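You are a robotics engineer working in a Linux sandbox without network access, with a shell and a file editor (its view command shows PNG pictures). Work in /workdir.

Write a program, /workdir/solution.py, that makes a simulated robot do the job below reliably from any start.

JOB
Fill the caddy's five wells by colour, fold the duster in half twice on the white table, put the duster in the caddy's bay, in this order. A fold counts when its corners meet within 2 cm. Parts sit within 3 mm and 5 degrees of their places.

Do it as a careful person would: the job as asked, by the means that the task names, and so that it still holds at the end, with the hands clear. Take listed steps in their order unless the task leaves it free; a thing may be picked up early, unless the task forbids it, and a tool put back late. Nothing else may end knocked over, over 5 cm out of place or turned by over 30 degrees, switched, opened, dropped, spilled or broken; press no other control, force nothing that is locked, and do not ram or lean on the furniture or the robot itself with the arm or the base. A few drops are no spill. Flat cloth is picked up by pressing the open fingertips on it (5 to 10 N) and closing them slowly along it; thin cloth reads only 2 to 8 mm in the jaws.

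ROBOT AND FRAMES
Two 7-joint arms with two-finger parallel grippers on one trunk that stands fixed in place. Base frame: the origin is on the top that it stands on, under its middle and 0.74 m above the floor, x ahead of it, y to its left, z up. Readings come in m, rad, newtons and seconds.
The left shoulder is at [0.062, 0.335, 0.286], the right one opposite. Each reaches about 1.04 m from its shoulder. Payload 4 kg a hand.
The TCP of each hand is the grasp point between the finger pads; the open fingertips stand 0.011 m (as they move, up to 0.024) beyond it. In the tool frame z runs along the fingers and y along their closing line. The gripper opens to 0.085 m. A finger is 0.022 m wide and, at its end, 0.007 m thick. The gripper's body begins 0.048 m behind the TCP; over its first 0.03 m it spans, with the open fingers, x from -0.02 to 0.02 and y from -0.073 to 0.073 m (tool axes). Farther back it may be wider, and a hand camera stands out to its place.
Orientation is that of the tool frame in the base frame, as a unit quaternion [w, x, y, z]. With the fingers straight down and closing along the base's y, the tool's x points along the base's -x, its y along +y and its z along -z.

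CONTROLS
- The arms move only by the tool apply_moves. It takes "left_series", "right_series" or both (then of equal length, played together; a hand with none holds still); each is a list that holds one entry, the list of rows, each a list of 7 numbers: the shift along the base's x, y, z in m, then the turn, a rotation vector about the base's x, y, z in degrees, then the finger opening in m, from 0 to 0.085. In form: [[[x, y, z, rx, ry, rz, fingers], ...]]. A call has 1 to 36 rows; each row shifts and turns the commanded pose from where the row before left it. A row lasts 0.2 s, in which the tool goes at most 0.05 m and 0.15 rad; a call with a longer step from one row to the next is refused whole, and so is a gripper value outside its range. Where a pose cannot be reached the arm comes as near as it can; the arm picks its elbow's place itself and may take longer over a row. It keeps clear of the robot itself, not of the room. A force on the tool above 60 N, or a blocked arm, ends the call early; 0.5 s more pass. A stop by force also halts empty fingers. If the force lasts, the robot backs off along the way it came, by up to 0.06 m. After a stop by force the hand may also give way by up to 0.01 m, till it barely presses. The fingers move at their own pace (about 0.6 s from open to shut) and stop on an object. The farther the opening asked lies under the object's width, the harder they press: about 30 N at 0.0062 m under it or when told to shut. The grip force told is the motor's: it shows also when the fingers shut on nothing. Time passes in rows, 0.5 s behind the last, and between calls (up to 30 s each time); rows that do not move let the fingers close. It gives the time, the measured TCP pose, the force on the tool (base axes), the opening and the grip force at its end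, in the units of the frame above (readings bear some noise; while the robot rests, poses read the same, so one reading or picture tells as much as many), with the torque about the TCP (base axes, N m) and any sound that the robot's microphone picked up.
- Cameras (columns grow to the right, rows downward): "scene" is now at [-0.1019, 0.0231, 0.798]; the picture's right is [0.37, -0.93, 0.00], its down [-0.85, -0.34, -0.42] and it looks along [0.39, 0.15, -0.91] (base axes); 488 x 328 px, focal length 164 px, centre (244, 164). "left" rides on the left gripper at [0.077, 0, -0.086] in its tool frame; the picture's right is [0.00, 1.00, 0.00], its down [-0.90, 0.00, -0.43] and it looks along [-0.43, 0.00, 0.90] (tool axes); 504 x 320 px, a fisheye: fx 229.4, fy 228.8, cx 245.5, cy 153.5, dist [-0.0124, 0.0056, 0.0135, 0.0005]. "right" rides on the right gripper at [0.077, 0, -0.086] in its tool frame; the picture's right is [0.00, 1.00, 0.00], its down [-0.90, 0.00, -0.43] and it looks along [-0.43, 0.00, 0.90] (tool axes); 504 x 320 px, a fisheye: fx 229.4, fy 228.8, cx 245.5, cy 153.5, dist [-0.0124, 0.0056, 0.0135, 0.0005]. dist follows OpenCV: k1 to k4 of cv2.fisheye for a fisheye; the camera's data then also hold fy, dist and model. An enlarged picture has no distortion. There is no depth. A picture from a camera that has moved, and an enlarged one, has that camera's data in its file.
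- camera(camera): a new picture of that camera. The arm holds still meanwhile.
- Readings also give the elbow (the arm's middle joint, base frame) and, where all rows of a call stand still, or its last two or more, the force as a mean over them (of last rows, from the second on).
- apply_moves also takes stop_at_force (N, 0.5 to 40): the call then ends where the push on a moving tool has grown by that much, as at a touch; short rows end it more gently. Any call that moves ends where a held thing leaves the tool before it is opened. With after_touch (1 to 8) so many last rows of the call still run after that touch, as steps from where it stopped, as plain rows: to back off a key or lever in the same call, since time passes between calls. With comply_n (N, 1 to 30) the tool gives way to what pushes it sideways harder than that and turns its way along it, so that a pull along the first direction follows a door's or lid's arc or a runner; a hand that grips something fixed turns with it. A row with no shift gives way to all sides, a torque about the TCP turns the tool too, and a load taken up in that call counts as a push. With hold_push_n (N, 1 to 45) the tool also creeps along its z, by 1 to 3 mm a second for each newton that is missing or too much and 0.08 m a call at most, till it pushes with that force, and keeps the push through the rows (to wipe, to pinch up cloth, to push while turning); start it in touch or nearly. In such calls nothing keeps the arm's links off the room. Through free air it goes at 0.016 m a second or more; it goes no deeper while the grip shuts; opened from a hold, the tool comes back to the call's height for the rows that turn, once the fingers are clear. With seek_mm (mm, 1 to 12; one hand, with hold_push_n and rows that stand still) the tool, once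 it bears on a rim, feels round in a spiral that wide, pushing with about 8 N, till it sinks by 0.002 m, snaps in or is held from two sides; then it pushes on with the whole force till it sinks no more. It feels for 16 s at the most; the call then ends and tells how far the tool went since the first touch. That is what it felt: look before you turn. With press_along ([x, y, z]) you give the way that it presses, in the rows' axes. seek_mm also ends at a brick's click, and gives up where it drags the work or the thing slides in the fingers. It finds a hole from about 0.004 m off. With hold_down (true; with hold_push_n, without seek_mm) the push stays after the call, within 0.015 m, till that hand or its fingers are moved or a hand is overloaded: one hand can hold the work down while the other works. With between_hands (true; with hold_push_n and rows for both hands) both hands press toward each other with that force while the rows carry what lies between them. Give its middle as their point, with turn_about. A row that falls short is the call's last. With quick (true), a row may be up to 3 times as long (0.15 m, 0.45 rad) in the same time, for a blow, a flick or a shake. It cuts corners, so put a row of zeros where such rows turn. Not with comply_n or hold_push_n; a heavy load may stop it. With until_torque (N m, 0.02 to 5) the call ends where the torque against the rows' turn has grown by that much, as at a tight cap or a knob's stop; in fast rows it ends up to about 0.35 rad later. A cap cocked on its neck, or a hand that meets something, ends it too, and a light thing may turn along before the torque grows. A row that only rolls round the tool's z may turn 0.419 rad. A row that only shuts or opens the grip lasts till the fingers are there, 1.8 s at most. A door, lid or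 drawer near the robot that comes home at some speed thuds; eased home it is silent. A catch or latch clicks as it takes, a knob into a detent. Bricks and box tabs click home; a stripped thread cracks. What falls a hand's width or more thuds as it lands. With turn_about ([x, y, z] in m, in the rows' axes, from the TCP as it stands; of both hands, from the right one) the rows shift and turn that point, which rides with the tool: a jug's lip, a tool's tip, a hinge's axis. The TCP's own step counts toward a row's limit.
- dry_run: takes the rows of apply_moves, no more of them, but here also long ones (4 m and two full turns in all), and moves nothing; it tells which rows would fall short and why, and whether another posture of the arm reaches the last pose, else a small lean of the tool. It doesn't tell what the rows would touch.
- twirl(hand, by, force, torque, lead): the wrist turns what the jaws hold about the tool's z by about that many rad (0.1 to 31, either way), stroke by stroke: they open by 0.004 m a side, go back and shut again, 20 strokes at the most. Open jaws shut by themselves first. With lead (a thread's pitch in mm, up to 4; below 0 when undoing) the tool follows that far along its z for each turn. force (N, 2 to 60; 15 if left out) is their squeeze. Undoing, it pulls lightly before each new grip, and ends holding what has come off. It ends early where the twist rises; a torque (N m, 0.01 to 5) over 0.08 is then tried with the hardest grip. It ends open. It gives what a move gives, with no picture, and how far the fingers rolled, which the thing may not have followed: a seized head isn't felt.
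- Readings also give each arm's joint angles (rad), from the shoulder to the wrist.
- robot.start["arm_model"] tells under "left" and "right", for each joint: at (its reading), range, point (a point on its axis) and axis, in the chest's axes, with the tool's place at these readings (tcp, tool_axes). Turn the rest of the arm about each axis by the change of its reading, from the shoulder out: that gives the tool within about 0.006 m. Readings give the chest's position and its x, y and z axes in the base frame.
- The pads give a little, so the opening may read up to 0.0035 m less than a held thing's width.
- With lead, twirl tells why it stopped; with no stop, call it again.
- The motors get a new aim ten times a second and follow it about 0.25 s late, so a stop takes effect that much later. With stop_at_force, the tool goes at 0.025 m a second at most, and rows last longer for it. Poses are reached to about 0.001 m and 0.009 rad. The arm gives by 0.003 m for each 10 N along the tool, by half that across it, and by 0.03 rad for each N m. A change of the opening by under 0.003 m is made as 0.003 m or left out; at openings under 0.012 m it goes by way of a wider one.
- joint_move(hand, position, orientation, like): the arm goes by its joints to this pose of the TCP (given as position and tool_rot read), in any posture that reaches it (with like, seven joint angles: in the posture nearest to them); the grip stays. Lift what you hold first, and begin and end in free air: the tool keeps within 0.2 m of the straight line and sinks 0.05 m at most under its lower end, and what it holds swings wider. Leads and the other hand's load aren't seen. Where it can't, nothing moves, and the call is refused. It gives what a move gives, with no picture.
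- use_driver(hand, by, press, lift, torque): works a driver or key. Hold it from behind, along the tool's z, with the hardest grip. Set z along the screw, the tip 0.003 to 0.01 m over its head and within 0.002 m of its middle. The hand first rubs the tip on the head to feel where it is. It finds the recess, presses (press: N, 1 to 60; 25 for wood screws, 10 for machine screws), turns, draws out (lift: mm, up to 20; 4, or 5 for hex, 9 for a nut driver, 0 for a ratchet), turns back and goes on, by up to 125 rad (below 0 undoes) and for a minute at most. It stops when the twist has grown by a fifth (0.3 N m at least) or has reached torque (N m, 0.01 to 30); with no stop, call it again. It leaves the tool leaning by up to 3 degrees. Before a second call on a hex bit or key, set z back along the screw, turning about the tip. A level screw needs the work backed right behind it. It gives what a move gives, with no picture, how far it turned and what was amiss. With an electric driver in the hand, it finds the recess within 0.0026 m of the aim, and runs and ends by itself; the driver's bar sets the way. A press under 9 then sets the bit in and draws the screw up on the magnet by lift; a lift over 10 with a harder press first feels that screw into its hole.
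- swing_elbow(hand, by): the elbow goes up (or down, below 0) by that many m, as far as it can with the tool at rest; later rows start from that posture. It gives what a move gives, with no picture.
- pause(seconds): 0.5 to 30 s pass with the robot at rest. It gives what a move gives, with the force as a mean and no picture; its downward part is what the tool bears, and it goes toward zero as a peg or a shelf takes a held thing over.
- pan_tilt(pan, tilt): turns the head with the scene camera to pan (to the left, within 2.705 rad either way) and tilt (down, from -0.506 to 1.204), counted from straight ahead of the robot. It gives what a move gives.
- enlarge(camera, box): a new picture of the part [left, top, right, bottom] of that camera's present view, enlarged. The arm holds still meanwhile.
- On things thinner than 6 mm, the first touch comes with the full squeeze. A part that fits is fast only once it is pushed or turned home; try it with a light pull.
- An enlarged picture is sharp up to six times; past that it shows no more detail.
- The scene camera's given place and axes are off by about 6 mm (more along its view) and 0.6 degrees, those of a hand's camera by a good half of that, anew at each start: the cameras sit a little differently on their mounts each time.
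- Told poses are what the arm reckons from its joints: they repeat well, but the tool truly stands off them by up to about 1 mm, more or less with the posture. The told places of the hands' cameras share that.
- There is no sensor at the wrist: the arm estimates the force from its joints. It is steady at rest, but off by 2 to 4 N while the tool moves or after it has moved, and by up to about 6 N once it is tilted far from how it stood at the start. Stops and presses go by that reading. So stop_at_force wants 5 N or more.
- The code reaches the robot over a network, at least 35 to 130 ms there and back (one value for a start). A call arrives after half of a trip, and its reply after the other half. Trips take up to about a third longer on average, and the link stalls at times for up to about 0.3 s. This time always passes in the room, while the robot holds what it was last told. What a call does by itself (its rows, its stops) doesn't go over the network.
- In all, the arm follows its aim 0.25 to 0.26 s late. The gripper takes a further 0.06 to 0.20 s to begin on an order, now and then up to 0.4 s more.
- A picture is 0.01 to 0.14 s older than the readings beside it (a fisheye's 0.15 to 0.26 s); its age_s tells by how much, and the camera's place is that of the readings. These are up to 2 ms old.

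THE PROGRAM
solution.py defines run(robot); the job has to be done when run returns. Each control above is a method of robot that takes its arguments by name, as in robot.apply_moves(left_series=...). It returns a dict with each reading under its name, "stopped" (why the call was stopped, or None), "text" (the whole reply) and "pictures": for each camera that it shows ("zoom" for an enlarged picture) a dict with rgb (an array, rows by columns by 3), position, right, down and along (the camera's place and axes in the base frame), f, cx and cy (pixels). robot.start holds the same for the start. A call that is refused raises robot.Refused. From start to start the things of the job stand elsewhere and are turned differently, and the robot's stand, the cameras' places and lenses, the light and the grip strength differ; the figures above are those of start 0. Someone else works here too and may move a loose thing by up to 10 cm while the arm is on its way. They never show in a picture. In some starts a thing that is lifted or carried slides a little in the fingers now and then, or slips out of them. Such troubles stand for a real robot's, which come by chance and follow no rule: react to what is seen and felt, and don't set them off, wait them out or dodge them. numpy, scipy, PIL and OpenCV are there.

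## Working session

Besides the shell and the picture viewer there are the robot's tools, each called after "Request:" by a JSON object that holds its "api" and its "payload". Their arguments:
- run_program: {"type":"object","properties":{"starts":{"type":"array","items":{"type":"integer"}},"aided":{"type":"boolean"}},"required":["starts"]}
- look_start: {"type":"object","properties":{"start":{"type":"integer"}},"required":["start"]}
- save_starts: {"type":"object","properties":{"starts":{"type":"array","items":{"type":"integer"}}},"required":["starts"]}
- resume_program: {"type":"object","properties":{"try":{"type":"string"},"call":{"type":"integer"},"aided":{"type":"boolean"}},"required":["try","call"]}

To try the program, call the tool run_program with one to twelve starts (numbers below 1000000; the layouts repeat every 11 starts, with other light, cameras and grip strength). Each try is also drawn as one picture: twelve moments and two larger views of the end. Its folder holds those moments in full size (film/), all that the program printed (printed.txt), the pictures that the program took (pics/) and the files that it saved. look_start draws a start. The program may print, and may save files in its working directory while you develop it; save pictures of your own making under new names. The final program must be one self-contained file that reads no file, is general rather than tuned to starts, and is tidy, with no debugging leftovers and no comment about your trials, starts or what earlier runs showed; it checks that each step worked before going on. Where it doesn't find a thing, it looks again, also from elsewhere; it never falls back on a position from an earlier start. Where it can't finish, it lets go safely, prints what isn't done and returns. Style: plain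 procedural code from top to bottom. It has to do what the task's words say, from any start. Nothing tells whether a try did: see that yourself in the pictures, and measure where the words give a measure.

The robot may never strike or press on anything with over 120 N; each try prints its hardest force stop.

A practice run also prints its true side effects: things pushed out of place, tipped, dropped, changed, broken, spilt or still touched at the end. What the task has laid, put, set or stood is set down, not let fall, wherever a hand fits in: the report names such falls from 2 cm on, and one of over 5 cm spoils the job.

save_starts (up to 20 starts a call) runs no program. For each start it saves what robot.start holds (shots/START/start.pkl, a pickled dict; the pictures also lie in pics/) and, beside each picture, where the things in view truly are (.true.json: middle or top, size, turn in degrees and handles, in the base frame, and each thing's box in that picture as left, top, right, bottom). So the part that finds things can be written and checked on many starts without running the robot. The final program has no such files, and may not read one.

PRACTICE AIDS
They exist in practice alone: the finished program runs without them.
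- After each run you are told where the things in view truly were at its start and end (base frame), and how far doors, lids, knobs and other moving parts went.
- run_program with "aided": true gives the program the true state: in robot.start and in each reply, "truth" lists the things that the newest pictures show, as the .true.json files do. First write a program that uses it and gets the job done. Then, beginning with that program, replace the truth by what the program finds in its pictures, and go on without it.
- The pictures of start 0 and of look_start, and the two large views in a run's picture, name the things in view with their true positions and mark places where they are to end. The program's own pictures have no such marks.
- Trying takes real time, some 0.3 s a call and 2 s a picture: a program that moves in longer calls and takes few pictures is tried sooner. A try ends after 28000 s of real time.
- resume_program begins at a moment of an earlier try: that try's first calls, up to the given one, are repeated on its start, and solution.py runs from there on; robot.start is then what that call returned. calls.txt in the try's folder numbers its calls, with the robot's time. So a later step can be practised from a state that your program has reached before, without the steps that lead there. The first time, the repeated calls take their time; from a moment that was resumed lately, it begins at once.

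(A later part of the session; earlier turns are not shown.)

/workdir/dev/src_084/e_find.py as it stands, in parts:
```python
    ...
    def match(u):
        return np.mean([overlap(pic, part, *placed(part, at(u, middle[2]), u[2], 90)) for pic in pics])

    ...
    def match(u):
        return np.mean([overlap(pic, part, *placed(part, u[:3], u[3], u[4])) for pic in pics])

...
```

```bash
cd /workdir && cat > dev/seq2.py <<'EOF'
import sys,re,glob
for d in sorted(glob.glob('runs/%s_start*'%sys.argv[1])):
    if len(sys.argv)>2 and d.split('start')[1] not in sys.argv[2:]: continue
    print('==',d)
    cur=None
    for l in open(d+'/log.txt'):
        m=re.match(r'\[(\d+) (\d+)s\] (\S+) ?(.*)',l)
        if not m: continue
        n,t,tag,rest=m.groups()
        if tag=='TRUE' and ' seen ' in l: k=rest.split()[0]; z=[c[2] for c in eval(rest[rest.index('[['):rest.index(']]')+2])]
        if tag=='round':
            if cur: print(cur)
            p=rest.split(' ',2)
            cur='%4s s%-2s f%s %.2f %-5s z%-16s'%(t,k,p[0],float(p[1]),''.join(w[0] for w in eval(p[2])),','.join(map(str,z)))
        elif cur is None: continue
        elif tag=='sites':
            s=eval(rest[:rest.index(')]')+2]); cur+=' '+'+'.join(('c' if x[3] else '')+str(x[2]) for x in s)+(' O' if 'OVER' in rest else '')+' '+rest[rest.index(')]')+3:].split()[0][:5]
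        elif tag in('iron','uncurl','stretch'): cur+=' '+tag+str(rest.count('array'))
        elif tag=='lack': cur+=' lack%.0f'%(1000*float(rest.split()[0]))
        elif tag=='pinched': cur+=' p'+'/'.join('%.1f'%(1000*x[2]) for x in eval(rest[:rest.index(']')+1]))
        elif tag=='STOP': cur+=' STOP'+rest.split()[4]
        elif tag=='fold': cur+=' FOLD'+rest[0]
        elif tag=='unmoved' and int(rest.split()[0])>=60: cur+=' MOVED'
        elif tag=='hard': cur+=' hardpark'
        elif tag=='gap': cur+=' gap'+rest.split()[0]
    print(cur)
EOF
python3 dev/seq2.py 084 56 57 58 60 68
```

```text
== runs/084_start56
 237 s1  f0 0.23       z1,1,41,1         ce None p3.2
 280 s2  f0 0.40       z30,1,2,1         ce None p4.3
 324 s3  f0 0.38       z12,1,1,1         r+cr 0.15 p4.1/4.9
 392 s4  f0 0.33       z10,1,2,7         cNone None p0.0 p0.0 p1.2
 437 s5  f0 0.34       z11,1,1,1         ce None p6.4
 489 s6  f0 0.45       z6,1,1,9          r+cr O 0.15 p2.9/3.5
 540 s7  f0 0.54       z7,1,1,1          c45+20 O 0.142 p3.5/3.2
 595 s8  f0 0.50       z9,1,1,6          c45+c0 0.134 p0.3/2.3 p2.3
 666 s9  f0 0.33       z2,1,8,1          ce None p3.2
 710 s10 f0 0.54       z10,1,14,4        ce None p3.2
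 756 s11 f0 0.19       z137,346,124,38   ce None MOVED
 771 s12 f0 0.17       z13,1,29,17       ce None MOVED
 783 s13 f0 0.16       z13,1,29,17       None None MOVED
 800 s14 f0 0.16       z13,1,29,17       None None MOVED
 812 s15 f0 0.16       z13,1,29,17       None None MOVED
 830 s16 f0 0.16       z13,1,29,17      
 833 s17 f0 0.16       z13,1,29,17       ce None MOVED
 846 s18 f0 0.18       z13,1,30,17       ce None MOVED
 858 s19 f0 0.19       z13,1,30,17       None None MOVED
 875 s20 f0 0.19       z13,1,30,17      
 878 s21 f0 0.19       z13,1,30,17       ce None MOVED
 890 s22 f0 0.19       z13,1,30,17       None None MOVED
 907 s23 f0 0.19       z13,1,30,17      
 911 s24 f0 0.19       z13,1,30,17       ce None MOVED
 923 s25 f0 0.19       z13,1,30,17       None None MOVED
 939 s26 f0 0.19       z13,1,30,17      
 942 s27 f0 0.19       z13,1,30,17       ce None MOVED
 955 s28 f0 0.20       z13,1,30,17       None None MOVED
 965 s29 f0 0.20       z13,1,30,17       None None MOVED
 981 s30 f0 0.20       z13,1,30,17      
 985 s31 f0 0.20       z13,1,30,17       ce None MOVED
 997 s32 f0 0.20       z13,1,30,17       None None MOVED
1007 s33 f0 0.20       z13,1,30,17       None None p2.9
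1054 s34 f0 0.24       z1,3,1,3          ce None p4.1
1097 s35 f0 0.35       z8,1,6,28         ce None p3.2
1140 s36 f0 0.42       z1,1,1,29         cr+r 0.15 p4.1/2.9
1207 s37 f0 0.52       z1,1,1,7          ce None p3.5
1259 s38 f0 0.59       z1,1,3,25         c45+0 O 0.224 p2.9/3.5
1319 s39 f0 0.58       z1,2,2,10         c45+c45 O 0.232 p2.3/3.5
1384 s40 f0 0.98 rfrh  z1,1,1,10         cC+cC O 0.228 p3.2/2.3
1439 s41 f0 0.93 rfrr  z6,1,1,3          lack71 iron2 iron2
1482 s42 f0 0.91 rfff  z6,1,1,3          lack26 iron1 iron1
1521 s43 f0 0.91 ffff  z6,1,1,3          lack47 stretch2
1549 s44 f0 0.96 rfff  z6,1,1,4          lack22 cC+cC O 0.228 p2.3/2.9
1610 s45 f0 0.97 fffh  z5,1,1,8          cC+cC 0.228 p2.3/2.9
== runs/084_start57
 261 s1  f0 0.21       z1,1,1,1          ce None p3.7
 312 s2  f0 0.40       z1,1,1,1          ce None p3.1
 361 s3  f0 0.49       z2,1,1,1          cr+r O 0.12 p3.1/2.0 STOP1
 425 s4  f0 0.27       z1,1,1,1          cNone None p2.7
 472 s5  f0 0.48       z4,1,1,1          cC+cC 0.228 p3.7/0.0 p0.0 p6.8
 547 s6  f0 0.81       z4,6,9,1          c45+0 O 0.184 p2.7/2.7
 603 s7  f0 0.97 frff  z1,1,1,1          lack31 iron1 STOP3 iron1
 640 s8  f0 1.01 frff  z1,1,3,1          lack9 iron1 iron1
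 686 s9  f0 1.01 frff  z1,1,1,1          lack4 uncurl1 p1.7
 725 s10 f0 1.02 frff  z1,1,1,1          lack4 cC+cC 0.228 p3.1/1.4
 788 s11 f0 0.51       z20,7,2,14        r+cr 0.15 p2.7/3.1
 848 s12 f0 0.68       z4,20,4,13        r+cr O 0.15 p2.4/3.1
 912 s13 f0 0.36       z8,11,1,12        cNone None p2.4
 956 s14 f0 0.41       z15,1,9,1         r+cr O 0.15 p7.1/3.7
1022 s15 f0 0.40       z12,1,1,16        r+cr 0.12 p3.1/3.7
1083 s16 f0 0.48       z1,1,1,7          cr+r 0.15 p3.7/7.5
1158 s17 f0 0.60       z18,1,2,7         cC+cC 0.228 p0.3/3.1 p4.1 hardpark
1239 s18 f0 0.90 frf   z16,7,13,9        cC+cC O 0.228 p2.7/2.7
1294 s19 f0 1.00 ffff  z12,3,12,10       lack15 stretch2
1327 s20 f0 1.00 ffff  z14,3,9,11        lack10 stretch2
1361 s21 f0 1.00 ffff  z15,3,9,12        lack8 stretch2
1393 s22 f0 0.99 ffff  z15,3,9,12        lack8 stretch2
1424 s23 f0 0.99 ffff  z15,3,9,13        lack9 stretch2
1456 s24 f0 0.99 ffff  z15,3,9,13        lack10 stretch2
1488 s25 f0 0.99 ffff  z15,3,9,13        lack10 stretch2
1520 s26 f0 0.99 ffff  z15,2,9,13        lack10 stretch2
1552 s27 f0 0.99 ffff  z15,2,9,13        lack9 cC+cC O 0.228 p2.7/2.7 hardpark
1616 s28 f0 1.00 ffff  z13,3,9,12        lack7 stretch2
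== runs/084_start58
 250 s1  f0 0.22       z1,1,66,1         ce None p4.1
 300 s2  f0 0.47       z1,13,12,1        cr+r 0.15 p4.1/4.1
 364 s3  f0 0.65       z1,-11,1,2        0+c45 O 0.202 p2.4/2.4 hardpark
 436 s4  f0 0.84       z1,1,3,21         c45+c45 O 0.210 p1.7/2.9
 491 s5  f0 0.48       z1,3,12,1         cr+r 0.15 p2.4/4.1
 555 s6  f0 0.61       z1,17,2,1         c45+0 O 0.136 p2.4/2.4
 620 s7  f0 0.71       z1,8,1,1          cNone None p2.4
 665 s8  f0 0.52       z1,1,6,1          r+cr 0.15 p3.1/2.4
 728 s9  f0 0.66       z7,1,1,1          0+c45 O 0.218 p2.4/1.9
 776 s10 f0 0.93 fffr  z4,18,1,15        lack27 iron1 iron1
 814 s11 f0 0.97 ffrf  z4,11,1,15        lack34 iron1 iron1
 849 s12 f0 0.95 ffff  z5,11,1,15        lack32 stretch2
 876 s13 f0 0.95 frrf  z5,11,1,15        lack28 cC+cC O 0.228 p1.2/2.4 p6.0
 941 s14 f0 0.92 fffr  z4,11,1,8         lack56 iron1 STOP3 iron1
 984 s15 f0 0.93 ffff  z5,12,1,8         lack44 stretch2
1019 s16 f0 0.99 ffff  z6,11,1,13        lack16 stretch2
1049 s17 f0 1.01 ffff  z7,11,1,13        lack14 stretch2
1077 s18 f0 1.02 ffff  z6,12,1,13        lack8 stretch2
1104 s19 f0 1.02 ffff  z6,12,1,12        lack4 FOLD1 p2.4/1.9
1147 s20 f1 0.52       z14,15,4,1       
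1172 s21 f1 0.51       z12,15,4,-14      FOLD2
1204 s25 f2 0.27       z6,11,1,25        gapinf
1229 s29 f0 0.27       z6,11,1,25        ce None p1.9
1272 s30 f0 0.33       z1,4,8,32         cNone None p2.4
1322 s31 f0 0.45       z1,1,13,18        c45+0 O 0.156 p1.9/2.4 STOP25
1378 s32 f0 0.42       z1,1,1,5          r+cr 0.15 p1.9/3.1
1444 s33 f0 0.43       z1,10,1,1         c45+0 0.174 p2.4/2.9
1520 s34 f0 0.84       z2,11,8,1         cC+cC 0.228 p2.4/2.4
1588 s35 f0 1.01 ffff  z1,9,3,1          lack15 stretch2
1619 s36 f0 1.02 fffr  z1,9,3,1          lack1 iron1 iron1
== runs/084_start60
 237 s1  f0 0.24       z1,1,9,1          ce None p7.9
 285 s2  f0 0.34       z1,2,1,3          cr+r O 0.15 p7.2/3.2 STOP3
 342 s3  f0 0.47       z1,5,2,2          0+c45 0.130 p2.9/2.4
 413 s4  f0 0.72       z1,1,1,2          cC+cC 0.228 p2.9/1.9
 482 s5  f0 0.95 frhf  z3,1,1,1          c45+c45 O 0.180 p2.9/2.4
 538 s6  f0 0.93 rhfh  z1,1,1,1          0+c45 0.190 p3.2/1.9
 602 s7  f0 0.85       z1,2,1,1          cC+cC 0.228 p0.0/2.9 p2.4
 678 s8  f0 0.99 hffh  z1,2,1,1          cC+cC 0.228 p2.9/1.9
 750 s9  f0 1.00 rfff  z2,1,1,1          lack6 iron1 STOP3 iron1 STOP3
 789 s10 f0 0.98 hfff  z2,1,1,1          cC+cC O 0.228 p2.9/2.4
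 847 s11 f0 0.94 ffff  z5,1,1,1          lack34 stretch2 STOP3
 876 s12 f0 0.94 rfff  z1,1,1,1          lack35 iron1 STOP3 iron1
 914 s13 f0 0.93 rfff  z3,1,1,1          lack35 uncurl1 p0.0
 945 s14 f0 0.93 fffr  z2,1,1,1          lack37 cC+cC O 0.228 p5.6/2.9
1006 s15 f0 0.95 ffff  z1,1,1,1          lack33 stretch2
1038 s16 f0 1.00 ffff  z1,1,1,1          lack19 stretch2
1068 s17 f0 1.01 ffff  z1,1,1,1          lack11 stretch2
1096 s18 f0 1.00 ffff  z1,1,1,1          lack10 stretch2
1122 s19 f0 1.01 ffff  z1,1,1,1          lack3 FOLD1 p2.4/2.4
1166 s20 f1 0.52       z2,1,1,3         
1191 s21 f1 0.52       z-4,-9,1,2        FOLD2
1222 s25 f2 0.27       z12,11,1,3        gap0.0137
1246 s29 f2 0.27       z12,11,1,3       
1265 s30 f2 0.27       z11,10,-6,-5      FOLD3 gap0.0179 iron1 gap0.0153
== runs/084_start68
 263 s1  f0 0.22       z1,1,1,1          ce None p11.2
 314 s2  f0 0.43       z7,1,19,1         ce None p2.7
 362 s3  f0 0.41       z1,7,1,2          ce None p3.2
 406 s4  f0 0.36       z1,1,1,2          ce None p7.5
 452 s5  f0 0.40       z1,1,1,1          cr+r O 0.12 p3.5/8.5 STOP29
 510 s6  f0 0.28       z10,1,1,26        ce None p3.2
 556 s7  f0 0.45       z2,9,1,1          ce None p2.7 STOP3
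 605 s8  f0 0.62       z3,1,1,25         cr+r O 0.15 p3.2/3.2
 666 s9  f0 0.62       z1,1,1,1          c45+0 0.126 p1.5/2.7 STOP22
 726 s10 f0 0.33       z4,5,1,1          ce None p2.7
 770 s11 f0 0.55       z1,3,6,1          45+c45 0.120 p4.0/2.0 STOP22
 824 s12 f0 0.37       z1,1,14,1         cNone None p2.7
 872 s13 f0 0.35       z1,1,1,1          r+cr O 0.15 p3.5/4.0
 935 s14 f0 0.31       z1,5,1,9          cNone None p1.5
 963 s15 f0 0.24       z1,5,7,1          ce None p3.2
1006 s16 f0 0.40       z8,1,1,21         r+cr 0.15 p2.7/4.5 STOP3
1060 s17 f0 0.30       z16,13,1,16       ce None p3.2
1108 s18 f0 0.45       z5,3,2,18         c0+0 0.156 p2.7/3.5
1174 s19 f0 0.74       z1,2,2,10         c45+20 0.120 p2.5/3.5
1237 s20 f0 0.66       z11,1,3,10        r+cr 0.15 p2.5/4.0
1309 s21 f0 0.68       z18,1,1,6         c45+0 0.124 p2.5/2.7 hardpark
1385 s22 f0 0.66       z8,1,1,16         cNone None p6.0
1430 s23 f0 0.71       z8,13,1,22        r+cr 0.15 p3.2/2.7
1491 s24 f0 0.65       z18,10,1,19       ce None p2.7
1538 s25 f0 0.25       z4,1,14,6         None None p4.7
1588 s26 f0 0.42       z1,1,12,13        r+cr 0.15 p8.0/3.2
1658 s27 f0 0.55       z1,11,1,1         cNone None p3.2
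```

```bash
cd /workdir && cat dev/tw.py dev/mp.py; python3 dev/tw.py 5 084_start60:5-19 && cp pics/m.png pics/m1.png; grep -n "TRUE" runs/084_start60/log.txt | sed -n 5,19p | cut -c1-170
```

```text
__name__='x'
exec(open('/workdir/dev/tv.py').read())
import re
ims=[]; size=310
for spec in sys.argv[2:]:
    d,ks=spec.split(':'); acts={}; k=0
    for l in open('/workdir/runs/%s/log.txt'%d):
        m=re.search(r'TRUE (\d+) ',l)
        if m: k=int(m[1]); acts[k]=[[],'']
        elif '] sites' in l: acts[k][0]=re.findall(r'\(\[(-?[\d.]+), (-?[\d.]+)\], (-?\d+)',l)
        elif 'pinched' in l: acts[k][1]+=' P'+','.join('%d'%round(float(x)*1e4) for x in re.findall(r', ([\d.]+)\)',l))
        elif '] plan' in l and k: acts[k][1]+=' to%d'%heading([float(x) for x in re.search(r'\[\s*(-?[\d.]+)\s+(-?[\d.]+)\s*\]',l[12:]).groups()])
        elif 'laid False' in l: acts[k][1]+=' X'
    for part in ks.split(','):
      a,b=(part.split('-')+[part])[:2] if '-' in part else (part,part)
      for k in range(int(a),int(b)+1):
        if not os.path.exists('/workdir/runs/%s/s%02d.pk'%(d,k)): continue
        p,t=loadpk('/workdir/runs/%s/s%02d.pk'%(d,k))
        spots=MAP[duster_patch(p,MAP,0.002)]
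        if len(spots)<50: continue
        seen=map_duster(p,spots,0.002); cs=[c for c in seen['corners'] if c['clear']>0.7]
        im=draw(seen,t,cs,'',size=size); mid=seen['places'][seen['patch']].mean(0)
        px=lambda q: tuple(int(round(v)) for v in ((np.asarray(q)[:2]-mid+0.22)/(0.44/size))[::-1])
        for x,y,c in acts.get(k,[[]])[0]:
            c0=np.array([float(x),float(y)]); w=toward(float(c))
            for s,col in ((1,(0,0,0)),(-1,(255,255,255))): cv2.line(im,px(c0+s*w*0.0245-0.011*left_of(w)),px(c0+s*w*0.0245+0.011*left_of(w)),col,3)
        cv2.putText(im,'%s %d %.2f%s'%(d[9:],k,t.get('lies_open',0),acts.get(k,[0,''])[1]),(3,14),0,0.5,(0,255,255),1); ims.append(im)
save('m',grid(ims,int(sys.argv[1])))
# montage of raw pictures: cols width DIR:1-5,7 ...
import sys,glob,cv2,numpy as np
cols,W=int(sys.argv[1]),int(sys.argv[2]); ims=[]
for spec in sys.argv[3:]:
    d,ks=spec.split(':')
    for part in ks.split(','):
        a,b=part.split('-') if '-' in part else (part,part)
        for k in range(int(a),int(b)+1):
            for f in glob.glob('/workdir/runs/%s/s%02d_*.png'%(d,k)):
                im=cv2.imread(f); s=min(W/im.shape[1],W*0.8/im.shape[0]); im=cv2.resize(im,None,fx=s,fy=s,interpolation=cv2.INTER_AREA)
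                cv2.putText(im,d[9:]+' '+f.split('/')[-1][1:-4],(3,14),0,0.5,(255,0,0),1); ims.append(im)
H=max(i.shape[0] for i in ims); rows=-(-len(ims)//cols); m=np.zeros((rows*H,cols*W,3),np.uint8)
for k,i in enumerate(ims): r,c=divmod(k,cols); m[r*H:r*H+i.shape[0],c*W:c*W+i.shape[1]]=i
cv2.imwrite('/workdir/pics/m.png',m)
150:[304 482s] TRUE 5 seen [[392, -45, 3], [138, -136, 1], [25, 155, 1], [300, 227, 1]] 0.95 dist [270, 284, 287, 312, 398, 418]
160:[330 538s] TRUE 6 seen [[111, -147, 1], [124, 129, 1], [410, 141, 1], [380, -161, 1]] 0.91 dist [269, 276, 286, 303, 387, 415]
170:[358 602s] TRUE 7 seen [[100, 88, 1], [379, 144, 2], [386, -165, 1], [178, -121, 1]] 0.83 dist [213, 223, 285, 309, 333, 382]
184:[389 678s] TRUE 8 seen [[355, 243, 1], [437, -58, 2], [140, -97, 1], [83, 145, 1]] 0.97 dist [249, 289, 300, 312, 402, 408]
199:[416 750s] TRUE 9 seen [[97, 156, 2], [406, 160, 1], [408, -149, 1], [131, -138, 1]] 0.98 dist [277, 296, 309, 309, 405, 436]
208:[438 789s] TRUE 10 seen [[60, 118, 2], [370, 131, 1], [380, -176, 1], [103, -169, 1]] 0.98 dist [277, 290, 307, 310, 402, 435]
220:[464 847s] TRUE 11 seen [[119, -160, 5], [88, 141, 1], [387, 158, 1], [399, -148, 1]] 0.91 dist [280, 299, 303, 306, 416, 425]
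226:[481 876s] TRUE 12 seen [[101, -160, 1], [85, 140, 1], [387, 151, 1], [384, -157, 1]] 0.92 dist [283, 300, 302, 308, 421, 423]
233:[502 914s] TRUE 13 seen [[80, -162, 3], [65, 127, 1], [373, 131, 1], [361, -178, 1]] 0.92 dist [281, 289, 308, 309, 414, 425]
239:[520 945s] TRUE 14 seen [[78, -170, 2], [63, 128, 1], [371, 123, 1], [354, -183, 1]] 0.93 dist [276, 298, 306, 308, 414, 426]
251:[547 1006s] TRUE 15 seen [[410, -133, 1], [121, -148, 1], [94, 152, 1], [374, 172, 1]] 0.93 dist [281, 289, 301, 307, 408, 426]
257:[565 1038s] TRUE 16 seen [[413, -138, 1], [121, -148, 1], [79, 154, 1], [390, 173, 1]] 0.98 dist [292, 305, 312, 312, 419, 444]
262:[582 1068s] TRUE 17 seen [[416, -139, 1], [110, -153, 1], [80, 154, 1], [390, 173, 1]] 0.99 dist [306, 308, 311, 313, 430, 446]
267:[599 1096s] TRUE 18 seen [[402, -158, 1], [98, -171, 1], [65, 133, 1], [377, 157, 1]] 0.99 dist [304, 306, 313, 316, 431, 445]
272:[616 1122s] TRUE 19 seen [[402, -157, 1], [93, -176, 1], [68, 135, 1], [380, 159, 1]] 1.0 dist [310, 312, 313, 317, 441, 444]
```

View /workdir/pics/m1.png

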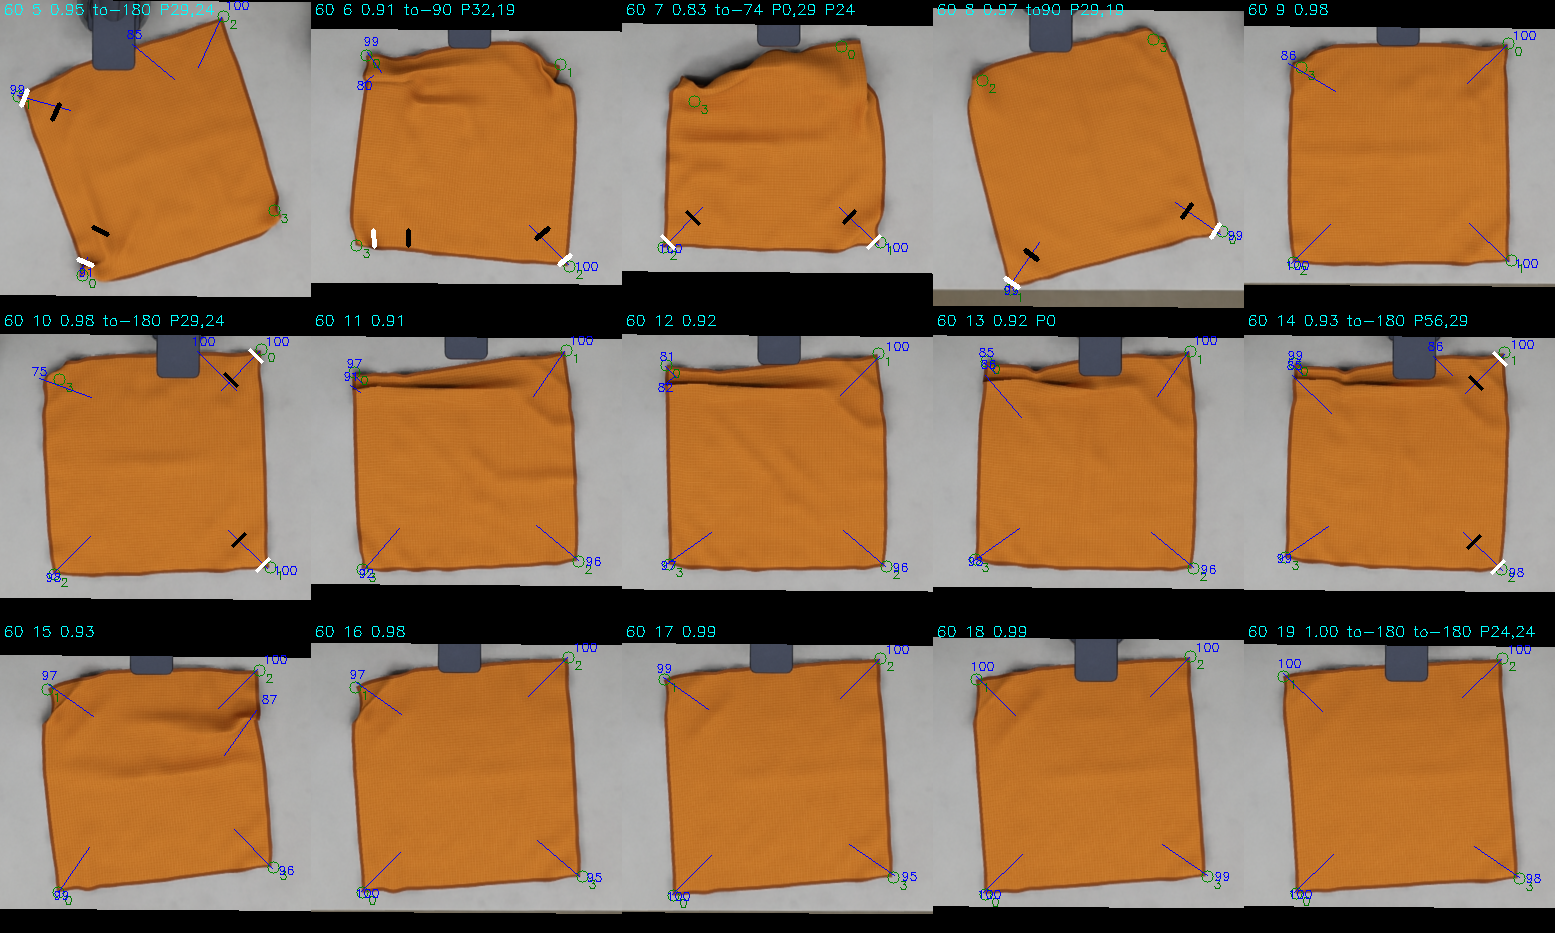

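```bash
cd /workdir && python3 dev/seq2.py 084 55 59 62 63 64 65; python3 dev/tw.py 6 084_start57:6-11,17-20,27,28 084_start58:9-20 && cp pics/m.png pics/m1.png; python3 dev/mp.py 4 380 084_start56:9-14,20,33 && cp pics/m.png pics/m2.png
```

```text
== runs/084_start55
 339 s1  f0 0.20       z1,1,1,1          ce None p3.3
 382 s2  f0 0.37       z6,5,10,1         r+cr 0.15 p2.9/5.5
 462 s3  f0 0.71       z3,2,1,1          cC+cC 0.228 p2.0/2.4
 531 s4  f0 0.93 hhff  z1,1,6,4          cC+cC O 0.228 p2.9/1.1 p2.4
 588 s5  f0 0.99 frff  z4,1,2,19         lack24 iron1 iron1
 623 s6  f0 1.00 ffff  z5,1,2,19         lack16 stretch2
 649 s7  f0 1.02 ffff  z5,1,4,19         lack11 stretch2
 679 s8  f0 1.03 ffff  z5,1,4,19         lack9 stretch2
 707 s9  f0 1.03 ffff  z4,1,4,20         lack2 FOLD1 p4.8/6.8
 758 s10 f1 0.49       z8,1,1,21        
 785 s11 f1 0.49       z8,1,-11,20      
 788 s12 f0 0.49       z8,1,-11,20       cr+r 0.15 p2.9/5.9
 856 s13 f0 0.35       z1,6,1,3          ce None p2.9
 898 s14 f0 0.29       z1,5,1,7          c45+0 0.118 p4.4/0.0 p7.3
 976 s15 f0 0.37       z1,1,1,1          cNone None p2.0
1025 s16 f0 0.52       z2,2,1,13         r+cr 0.15 p7.3/2.4
1087 s17 f0 0.51       z7,1,1,3          ce None p2.4
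1131 s18 f0 0.38       z6,1,1,1          ce None p3.3
1176 s19 f0 0.49       z3,7,1,12         cr+r 0.15 p2.4/2.0
1241 s20 f0 0.67       z5,4,1,22         0+c0 O 0.176 p2.9/3.5
1296 s21 f0 0.93 frfr  z5,1,11,19        lack35 iron2 STOP3 iron2
1341 s22 f0 1.00 frfr  z4,1,12,21        lack6 iron2 iron2
1384 s23 f0 0.97 fffr  z5,1,11,22        lack27 uncurl1 p2.0
1417 s24 f0 0.98 ffff  z4,1,11,16        lack23 stretch2
1447 s25 f0 1.00 ffff  z5,1,11,16        lack5 FOLD1 p2.4/2.4
1488 s26 f1 0.51       z1,3,18,1        
1514 s27 f1 0.51       z-13,-3,18,1      FOLD2
1545 s31 f2 0.27       z10,10,10,1       gap0.0117
1569 s35 f2 0.27       z10,10,10,1      
1593 s36 f2 0.27       z11,9,8,-18       FOLD3 gap0.029 iron1 gap0.0262 cNone None p2.9
1723 s49 f0 0.40       z1,9,1,1          cr+r O 0.15 p2.4/2.9
== runs/084_start59
 244 s1  f0 0.27       z1,1,1,1          cNone None p2.3 STOP3
 293 s2  f0 0.44       z7,1,2,1          r+cr 0.15 p4.9/1.7
 362 s3  f0 0.68       z1,1,7,1          0+c45 0.142 p3.5/5.2
 423 s4  f0 0.83       z1,1,1,1          c45+0 O 0.184 p2.0/2.3
 479 s5  f0 0.83       z1,1,1,9          cC+cC O 0.228 p2.3/2.3
 535 s6  f0 1.00 ffff  z3,1,2,1          lack15 stretch2
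 566 s7  f0 1.02 frff  z3,1,3,1          lack10 iron1 STOP3 iron1
 602 s8  f0 1.02 ffff  z2,1,4,1          lack14 stretch2
 632 s9  f0 1.03 ffff  z1,1,4,1          lack1 FOLD1 p2.3/4.9
 680 s10 f1 0.52       z1,1,5,3         
 706 s11 f1 0.51       z-7,1,5,-6        FOLD2
 738 s15 f2 0.27       z11,1,2,10        gap0.0161 iron1 gap0.0115
 785 s22 f2 0.27       z10,1,2,9        
 805 s23 f2 0.27       z7,-12,-2,6       FOLD3 gap0.0163 iron1 gap0.0122
== runs/084_start62
 244 s1  f0 0.22       z1,1,25,1         ce None p5.2
 288 s2  f0 0.39       z1,8,1,1          0+c20 O 0.182 p3.2/3.5
 340 s3  f0 0.53       z3,9,3,1          0+c20 O 0.138 p2.9/3.2
 394 s4  f0 0.47       z2,1,2,3          0+c45 0.136 p2.9/1.7
 457 s5  f0 0.76       z11,4,4,1         c45+c45 O 0.142 p2.3/1.2 p3.2
 524 s6  f0 0.78       z6,4,1,3          cC+cC O 0.228 p2.3/2.9
 577 s7  f0 0.95 fffr  z13,2,1,1         lack49 iron1 iron1
 613 s8  f0 0.99 ffff  z13,2,1,1         lack19 stretch2
 643 s9  f0 1.00 ffff  z13,4,1,1         lack14 stretch2
 670 s10 f0 1.01 ffff  z12,5,1,1         lack8 stretch2
 702 s11 f0 1.02 ffff  z10,5,1,1         lack5 FOLD1 p4.9/2.3
 749 s12 f1 0.51       z1,1,1,5         
 775 s13 f1 0.51       z1,-4,-3,5        FOLD2
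 807 s17 f2 0.27       z1,8,8,4          gap0.0134
 832 s21 f2 0.27       z1,8,8,4         
 851 s22 f2 0.26       z-14,4,0,-9       FOLD3 gap0.0147 iron1 gap0.0877 ce None p11.6
 988 s35 f0 0.30       z1,6,6,1          cNone None p2.9
1039 s36 f0 0.28       z5,11,14,1        ce None p4.1
1084 s37 f0 0.38       z22,5,1,3         cC+cC 0.228 p3.5/6.1
1146 s38 f0 0.34       z1,2,1,1          ce None p3.5
1192 s39 f0 0.41       z1,8,1,10         r+cr 0.15 p6.7/3.2
1260 s40 f0 0.33       z1,1,14,1         ce None p4.3
1309 s41 f0 0.29       z1,8,16,1         cNone None p2.3
1356 s42 f0 0.40       z1,7,1,28         ce None p2.3
1402 s43 f0 0.36       z1,2,1,2          ce None p4.1
1449 s44 f0 0.40       z1,27,1,3         ce None p4.1
1496 s45 f0 0.32       z3,40,1,3         r+cr 0.15 p5.2/3.2
1566 s46 f0 0.38       z5,9,11,3         cC+cC O 0.228 p3.2/3.5
1621 s47 f0 0.68       z1,16,1,7         45+45 0.156 p0.0/2.3 p2.9
== runs/084_start63
 289 s1  f0 0.22       z1,1,16,1         ce None p4.6
 333 s2  f0 0.49       z1,7,18,1         r+cr O 0.12 p3.4/2.3
 400 s3  f0 0.35       z1,2,1,3          ce None p4.2
 448 s4  f0 0.43       z1,6,7,2          r+cr 0.15 p3.0/7.2
 506 s5  f0 0.38       z7,1,21,1         cNone None p2.3
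 556 s6  f0 0.37       z1,1,6,2          ce None p0.0 p4.2
 610 s7  f0 0.32       z1,5,1,3          ce None p3.4
 658 s8  f0 0.30       z1,27,1,12        cr+r 0.12 p3.4/8.0
 722 s9  f0 0.42       z12,1,1,1         cr+r O 0.15 p2.7/3.0
 787 s10 f0 0.82       z7,1,1,0          c45+c45 O 0.222 p2.3/3.4 hardpark
 851 s11 f0 1.02 ffff  z3,1,10,1         lack8 stretch2
 886 s12 f0 1.02 ffff  z3,1,11,1         lack8 stretch2
 926 s13 f0 1.00 ffff  z3,1,11,1         lack22 stretch2
 956 s14 f0 1.02 fffr  z3,1,10,3         lack10 cC+cC O 0.228 p1.1/2.7 p1.9 hardpark
1031 s15 f0 1.00 ffff  z11,1,14,1        lack31 stretch2
1063 s16 f0 1.02 ffff  z12,1,14,1        lack9 stretch2
1094 s17 f0 1.02 ffff  z11,1,14,1        lack6 stretch2
1124 s18 f0 1.03 ffff  z11,1,14,1        lack8 stretch2
1154 s19 f0 1.03 ffff  z10,1,14,1        lack5 FOLD1 p2.3/2.3
1208 s20 f1 0.52       z10,6,5,2        
1230 s21 f1 0.52       z10,5,-6,-3       FOLD2
1263 s25 f2 0.27       z10,6,14,9        gap0.0221 iron1 gap0.0142
1313 s32 f2 0.26       z10,6,13,9       
1335 s33 f2 0.27       z8,0,14,8        
1352 s34 f2 0.27       z7,-2,14,7        FOLD3 gap0.0375 cNone None p3.0
1499 s47 f0 0.45       z1,1,1,1          0+c45 0.188 p2.7/0.8 p6.1
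1566 s48 f0 0.85       z1,1,1,6          c45+c45 0.152 p3.0/4.2 hardpark hardpark
1631 s49 f0 0.89 fff   z7,1,7,2          cC+cC O 0.228 p2.3/3.0
== runs/084_start64
 235 s1  f0 0.24       z1,1,18,1         ce None p3.6
 279 s2  f0 0.34       z1,1,1,1          cNone None p1.2 p2.4
 333 s3  f0 0.39       z1,4,20,1         cr+r O 0.15 p4.5/2.7
 385 s4  f0 0.54       z1,9,5,9          c45+0 0.126 p2.7/2.7
 449 s5  f0 0.71       z1,1,14,9         cC+cC 0.228 p2.4/2.7
 516 s6  f0 1.01 fffr  z1,1,2,9          lack10 iron1 iron1 STOP3
 566 s7  f0 1.01 fffr  z1,1,2,9          lack15 iron1 iron1
 605 s8  f0 1.01 ffff  z1,1,1,9          lack10 stretch2
 633 s9  f0 1.01 ffff  z1,1,1,9          lack4 FOLD1 p5.7/2.4
 681 s10 f1 0.52       z2,11,7,13       
 684 s11 f0 0.53       z2,11,7,13        cr+r O 0.15 p3.3/3.3
 745 s12 f0 0.42       z6,10,1,7         cNone None p2.4
 790 s13 f0 0.43       z1,1,9,1          r+cr 0.15 p1.5/3.9
 853 s14 f0 0.38       z3,10,11,28       cNone None p2.4
 898 s15 f0 0.35       z1,1,7,8          cr+r 0.15 p2.7/4.8
 963 s16 f0 0.33       z1,4,4,11         ce None p3.6
1008 s17 f0 0.43       z1,8,7,7          ce None p3.9
1054 s18 f0 0.43       z1,7,7,1          45+0 O 0.152 p3.3/2.4
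1102 s19 f0 0.41       z1,7,12,11        cNone None p2.7
1146 s20 f0 0.43       z1,1,3,10         r+cr O 0.15 p8.7/3.6
1197 s21 f0 0.56       z3,1,1,9          cC+cC 0.228 p3.3/2.7
1281 s22 f0 1.01 frff  z3,1,3,10         lack18 iron1 iron1
1317 s23 f0 0.98 ffff  z5,1,3,10         lack27 stretch2
1348 s24 f0 1.02 ffff  z4,1,4,10         lack12 stretch2
1374 s25 f0 1.03 ffff  z5,1,3,10         lack8 stretch2
1400 s26 f0 1.03 ffff  z5,1,3,10         lack7 stretch2
1429 s27 f0 1.03 ffff  z5,1,3,10         lack8 stretch2
1457 s28 f0 1.03 ffff  z5,1,3,10         lack8 stretch2
1486 s29 f0 1.03 ffff  z5,1,3,10         lack8 stretch2
1512 s30 f0 1.03 ffff  z5,1,3,10         lack8 FOLD1 p2.4/5.1
1558 s31 f1 0.53       z7,4,1,1         
1582 s32 f1 0.52       z-8,4,1,-14       FOLD2
1614 s36 f2 0.27       z10,2,1,19       
1617 s37 f0 0.27       z10,2,1,19        ce None p6.3
== runs/084_start65
 248 s1  f0 0.21       z1,1,1,1          cNone None p3.9
 302 s2  f0 0.25       z1,1,8,6          ce None p2.3
 350 s3  f0 0.62       z12,1,5,4         cr+r O 0.15 p3.2/2.3
 420 s4  f0 0.78       z1,1,1,5          c45+0 0.168
 437 s5  f0 0.78       z1,1,1,5          c45+20 0.170 p2.3/3.7 hardpark hardpark
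```

View /workdir/pics/m1.png

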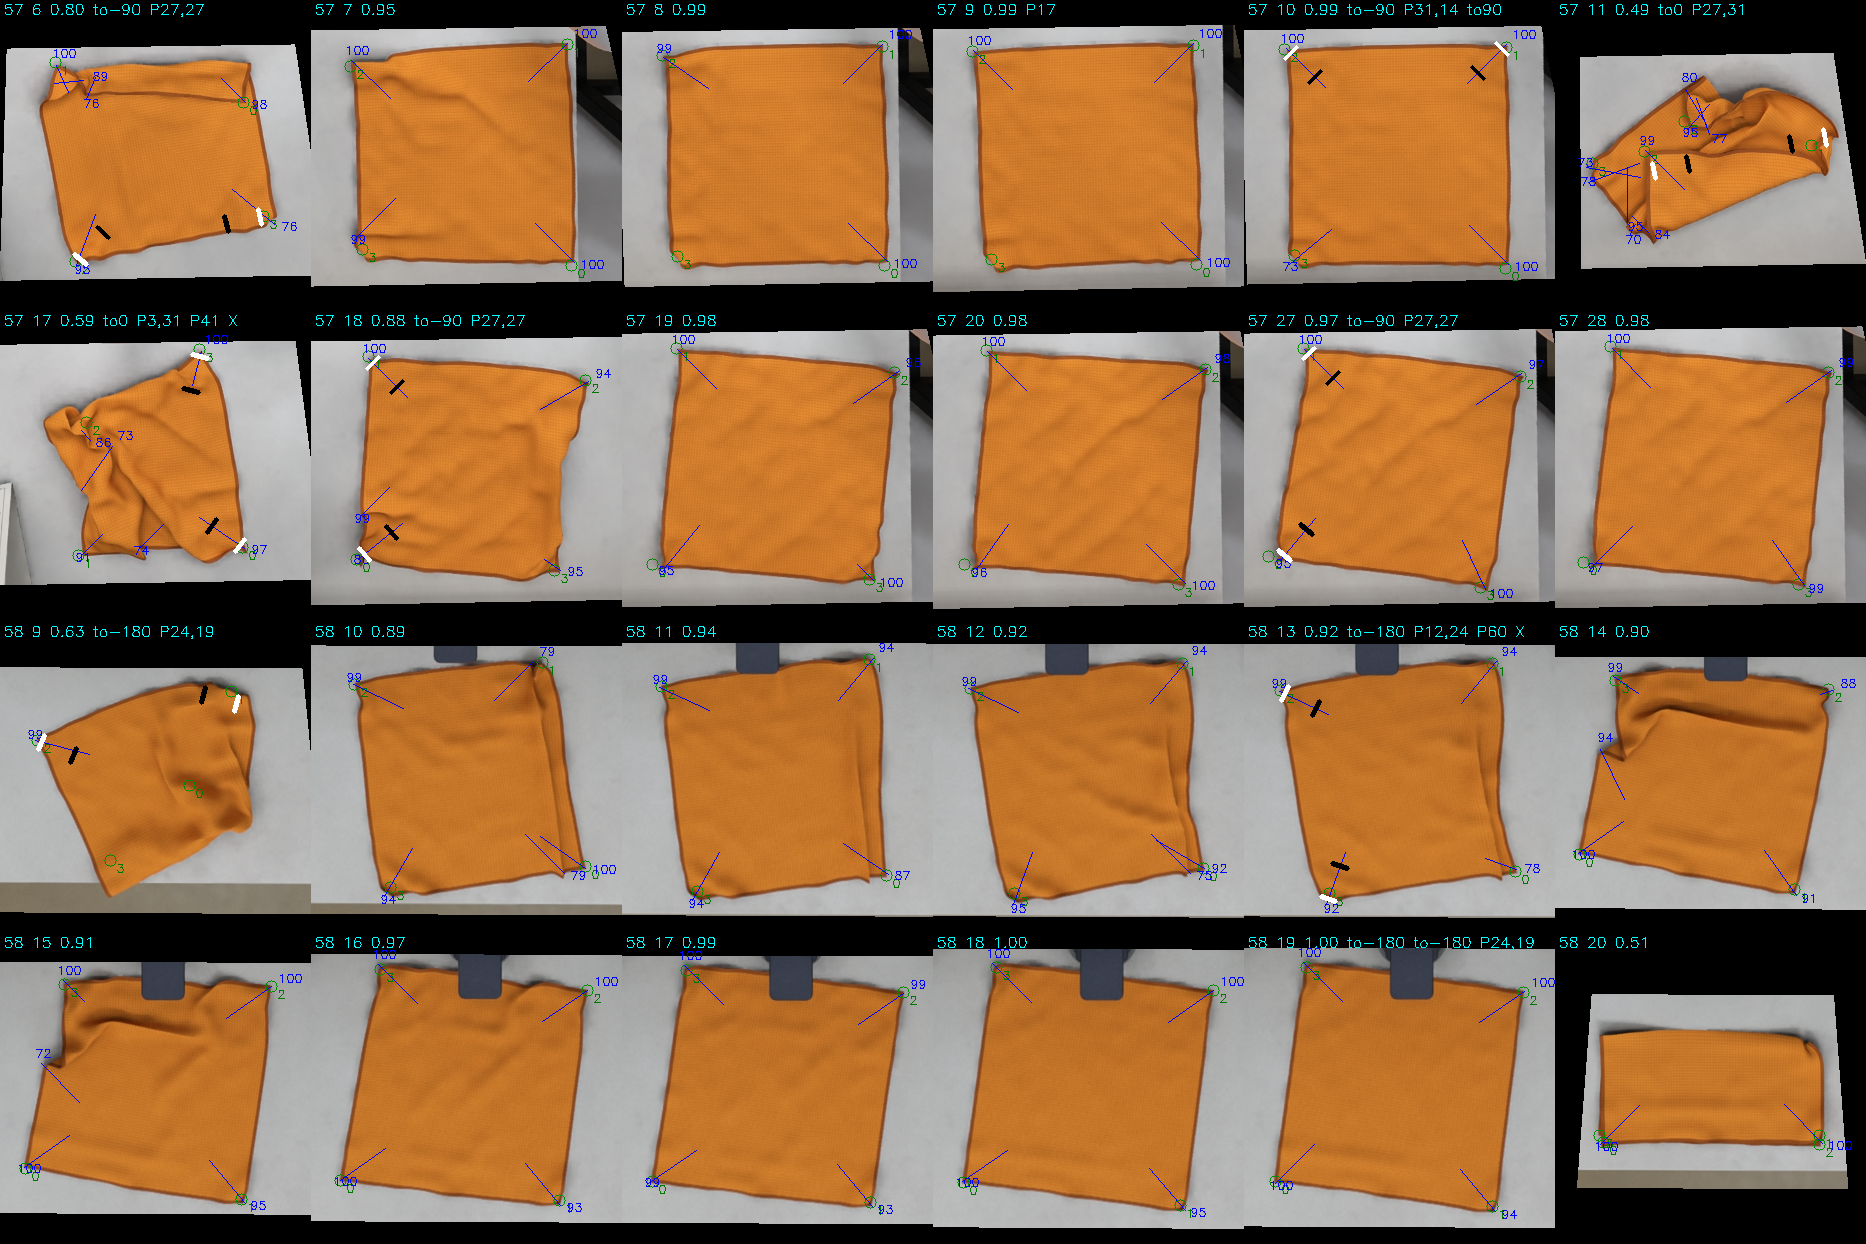

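View /workdir/pics/m2.png

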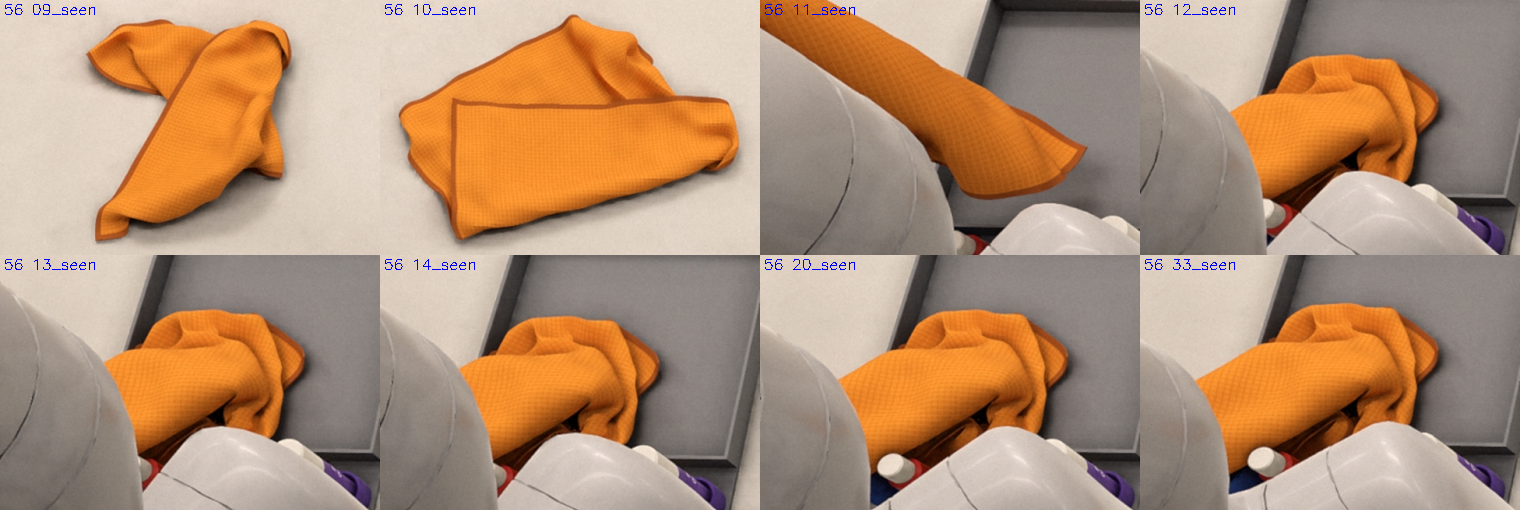

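```bash
cd /workdir && ls runs | cut -c1-3 | uniq -c | tail -22 | tr '\n' ' '; cat > dev/cu.py <<'EOF'
import sys,re,glob,numpy as np,collections
rows=[]
for d in sorted(sum([glob.glob('runs/%s_start*'%a) for a in sys.argv[1:]],[])):
    try: L=open(d+'/log.txt').read().split('\n')
    except: continue
    prev=None; act=None
    for l in L:
        m=re.match(r'\[(\d+) (\d+)s\] (\S+) ?(.*)',l)
        if not m: continue
        n,t,tag,rest=m.groups()
        if tag=='TRUE' and ' seen ' in l:
            c=np.array(eval(rest[rest.index('[['):rest.index(']]')+2])); share=float(rest[rest.index(']]')+2:].split()[0])
            if act and act['p']:
                for j,s in enumerate(act['s']):
                    k=np.argmin(np.linalg.norm(prev[:,:2]-1000*np.array(s[0]),axis=1)); dist=np.linalg.norm(prev[k,:2]-1000*np.array(s[0]))
                    if dist<50: rows.append((str(s[2])+('' if len(act['s'])>1 else '1'),act['over'],prev[k,2],c[k,2],share,dist,act['p'][0][j][2] if len(act['p'][0])>j else -1,len(act['p']),act['stop'],d[5:],int(rest.split()[0])))
            prev=c; act=None
        elif tag=='sites':
            try: act={'s':eval(rest[:rest.index(')]')+2]),'over':'OVER' in rest,'p':[],'stop':0}
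            except: act=None
        elif tag=='pinched' and act: act['p'].append(eval(rest[:rest.index(']')+1]))
        elif tag=='STOP' and act: act['stop']=1
g=collections.defaultdict(list)
for r in rows: g[r[0]].append(r)
for k,v in g.items():
    lo=[r for r in v if r[2]<=4]; hi=[r for r in v if r[2]>=9]
    print(k,len(v),'low before:',len(lo),'after>=9: %.2f >=14: %.2f'%(np.mean([r[3]>=9 for r in lo]) if lo else 0,np.mean([r[3]>=14 for r in lo]) if lo else 0),'| high before',len(hi),[(int(r[2]),int(r[3])) for r in hi][:40])
print()
for r in rows:
    if r[0]=='C' and r[2]<=4 and r[3]>=9: print(r)
lo=[r for r in rows if r[0]=='C' and r[2]<=4]
for a,b in ((0,.0013),(.0013,.0021),(.0021,.0026),(.0026,.0033),(.0033,.02)):
    v=[r[3] for r in lo if a<=r[6]<b]; print(a,b,len(v),np.mean(np.array(v)>=9))
for a,b in ((0,30),(30,34),(34,38),(38,42),(42,50)):
    v=[r[3] for r in lo if a<=r[5]<b]; print(a,b,len(v),np.mean(np.array(v)>=9))
EOF
python3 dev/cu.py 078 079 080 081 082 083 084 2>&1 | cut -c1-420
```

```text
      1 063       1 064      11 065       1 066      12 067       1 068       1 069       1 070       1 071      11 072       1 073      12 074       1 075       1 076       1 077       1 078       1 079       1 080       1 081       1 082      12 083      12 084 
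numpy/_core/fromnumeric.py:3860: RuntimeWarning: Mean of empty slice.
  return _methods._mean(a, axis=axis, dtype=dtype,
numpy/_core/_methods.py:144: RuntimeWarning: invalid value encountered in scalar divide
  ret = ret.dtype.type(ret / rcount)
None1 33 low before: 18 after>=9: 0.11 >=14: 0.06 | high before 8 [(12, 6), (9, 7), (10, 1), (10, 9), (21, 6), (11, 7), (11, 10), (16, 22)]
e1 59 low before: 44 after>=9: 0.09 >=14: 0.05 | high before 9 [(20, 12), (30, 12), (28, 29), (11, 5), (28, 2), (27, 40), (26, 1), (9, 1), (10, 1)]
45 55 low before: 41 after>=9: 0.05 >=14: 0.00 | high before 8 [(9, 7), (9, 6), (25, 10), (10, 10), (9, 1), (21, 1), (10, 11), (9, 9)]
C 102 low before: 69 after>=9: 0.04 >=14: 0.00 | high before 19 [(12, 1), (10, 10), (10, 9), (15, 1), (10, 5), (10, 3), (12, 4), (11, 1), (10, 3), (18, 16), (16, 12), (15, 13), (15, 8), (11, 9), (22, 1), (9, 16), (14, 2), (9, 9), (9, 10)]
0 20 low before: 15 after>=9: 0.13 >=14: 0.07 | high before 3 [(13, 12), (22, 19), (9, 2)]
r 84 low before: 59 after>=9: 0.12 >=14: 0.03 | high before 15 [(9, 1), (9, 1), (20, 3), (9, 9), (12, 10), (9, 1), (20, 11), (15, 12), (16, 7), (18, 1), (27, 1), (12, 7), (10, 9), (22, 19), (12, 1)]
20 10 low before: 9 after>=9: 0.00 >=14: 0.00 | high before 0 []

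('C', True, np.int64(1), np.int64(12), 0.94, np.float64(30.4138126514911), 0.0023, 1, 0, '083_start43', 24)
('C', False, np.int64(1), np.int64(9), 0.8, np.float64(36.235341863986875), 0.0, 3, 0, '084_start57', 6)
('C', True, np.int64(3), np.int64(11), 0.95, np.float64(33.97057550292606), 0.0011, 2, 0, '084_start63', 15)
0 0.0013 6 0.3333333333333333
0.0013 0.0021 7 0.0
0.0021 0.0026 21 0.047619047619047616
0.0026 0.0033 24 0.0
0.0033 0.02 11 0.0
0 30 6 0.0
30 34 48 0.041666666666666664
34 38 13 0.07692307692307693
38 42 2 0.0
42 50 0 nan
```

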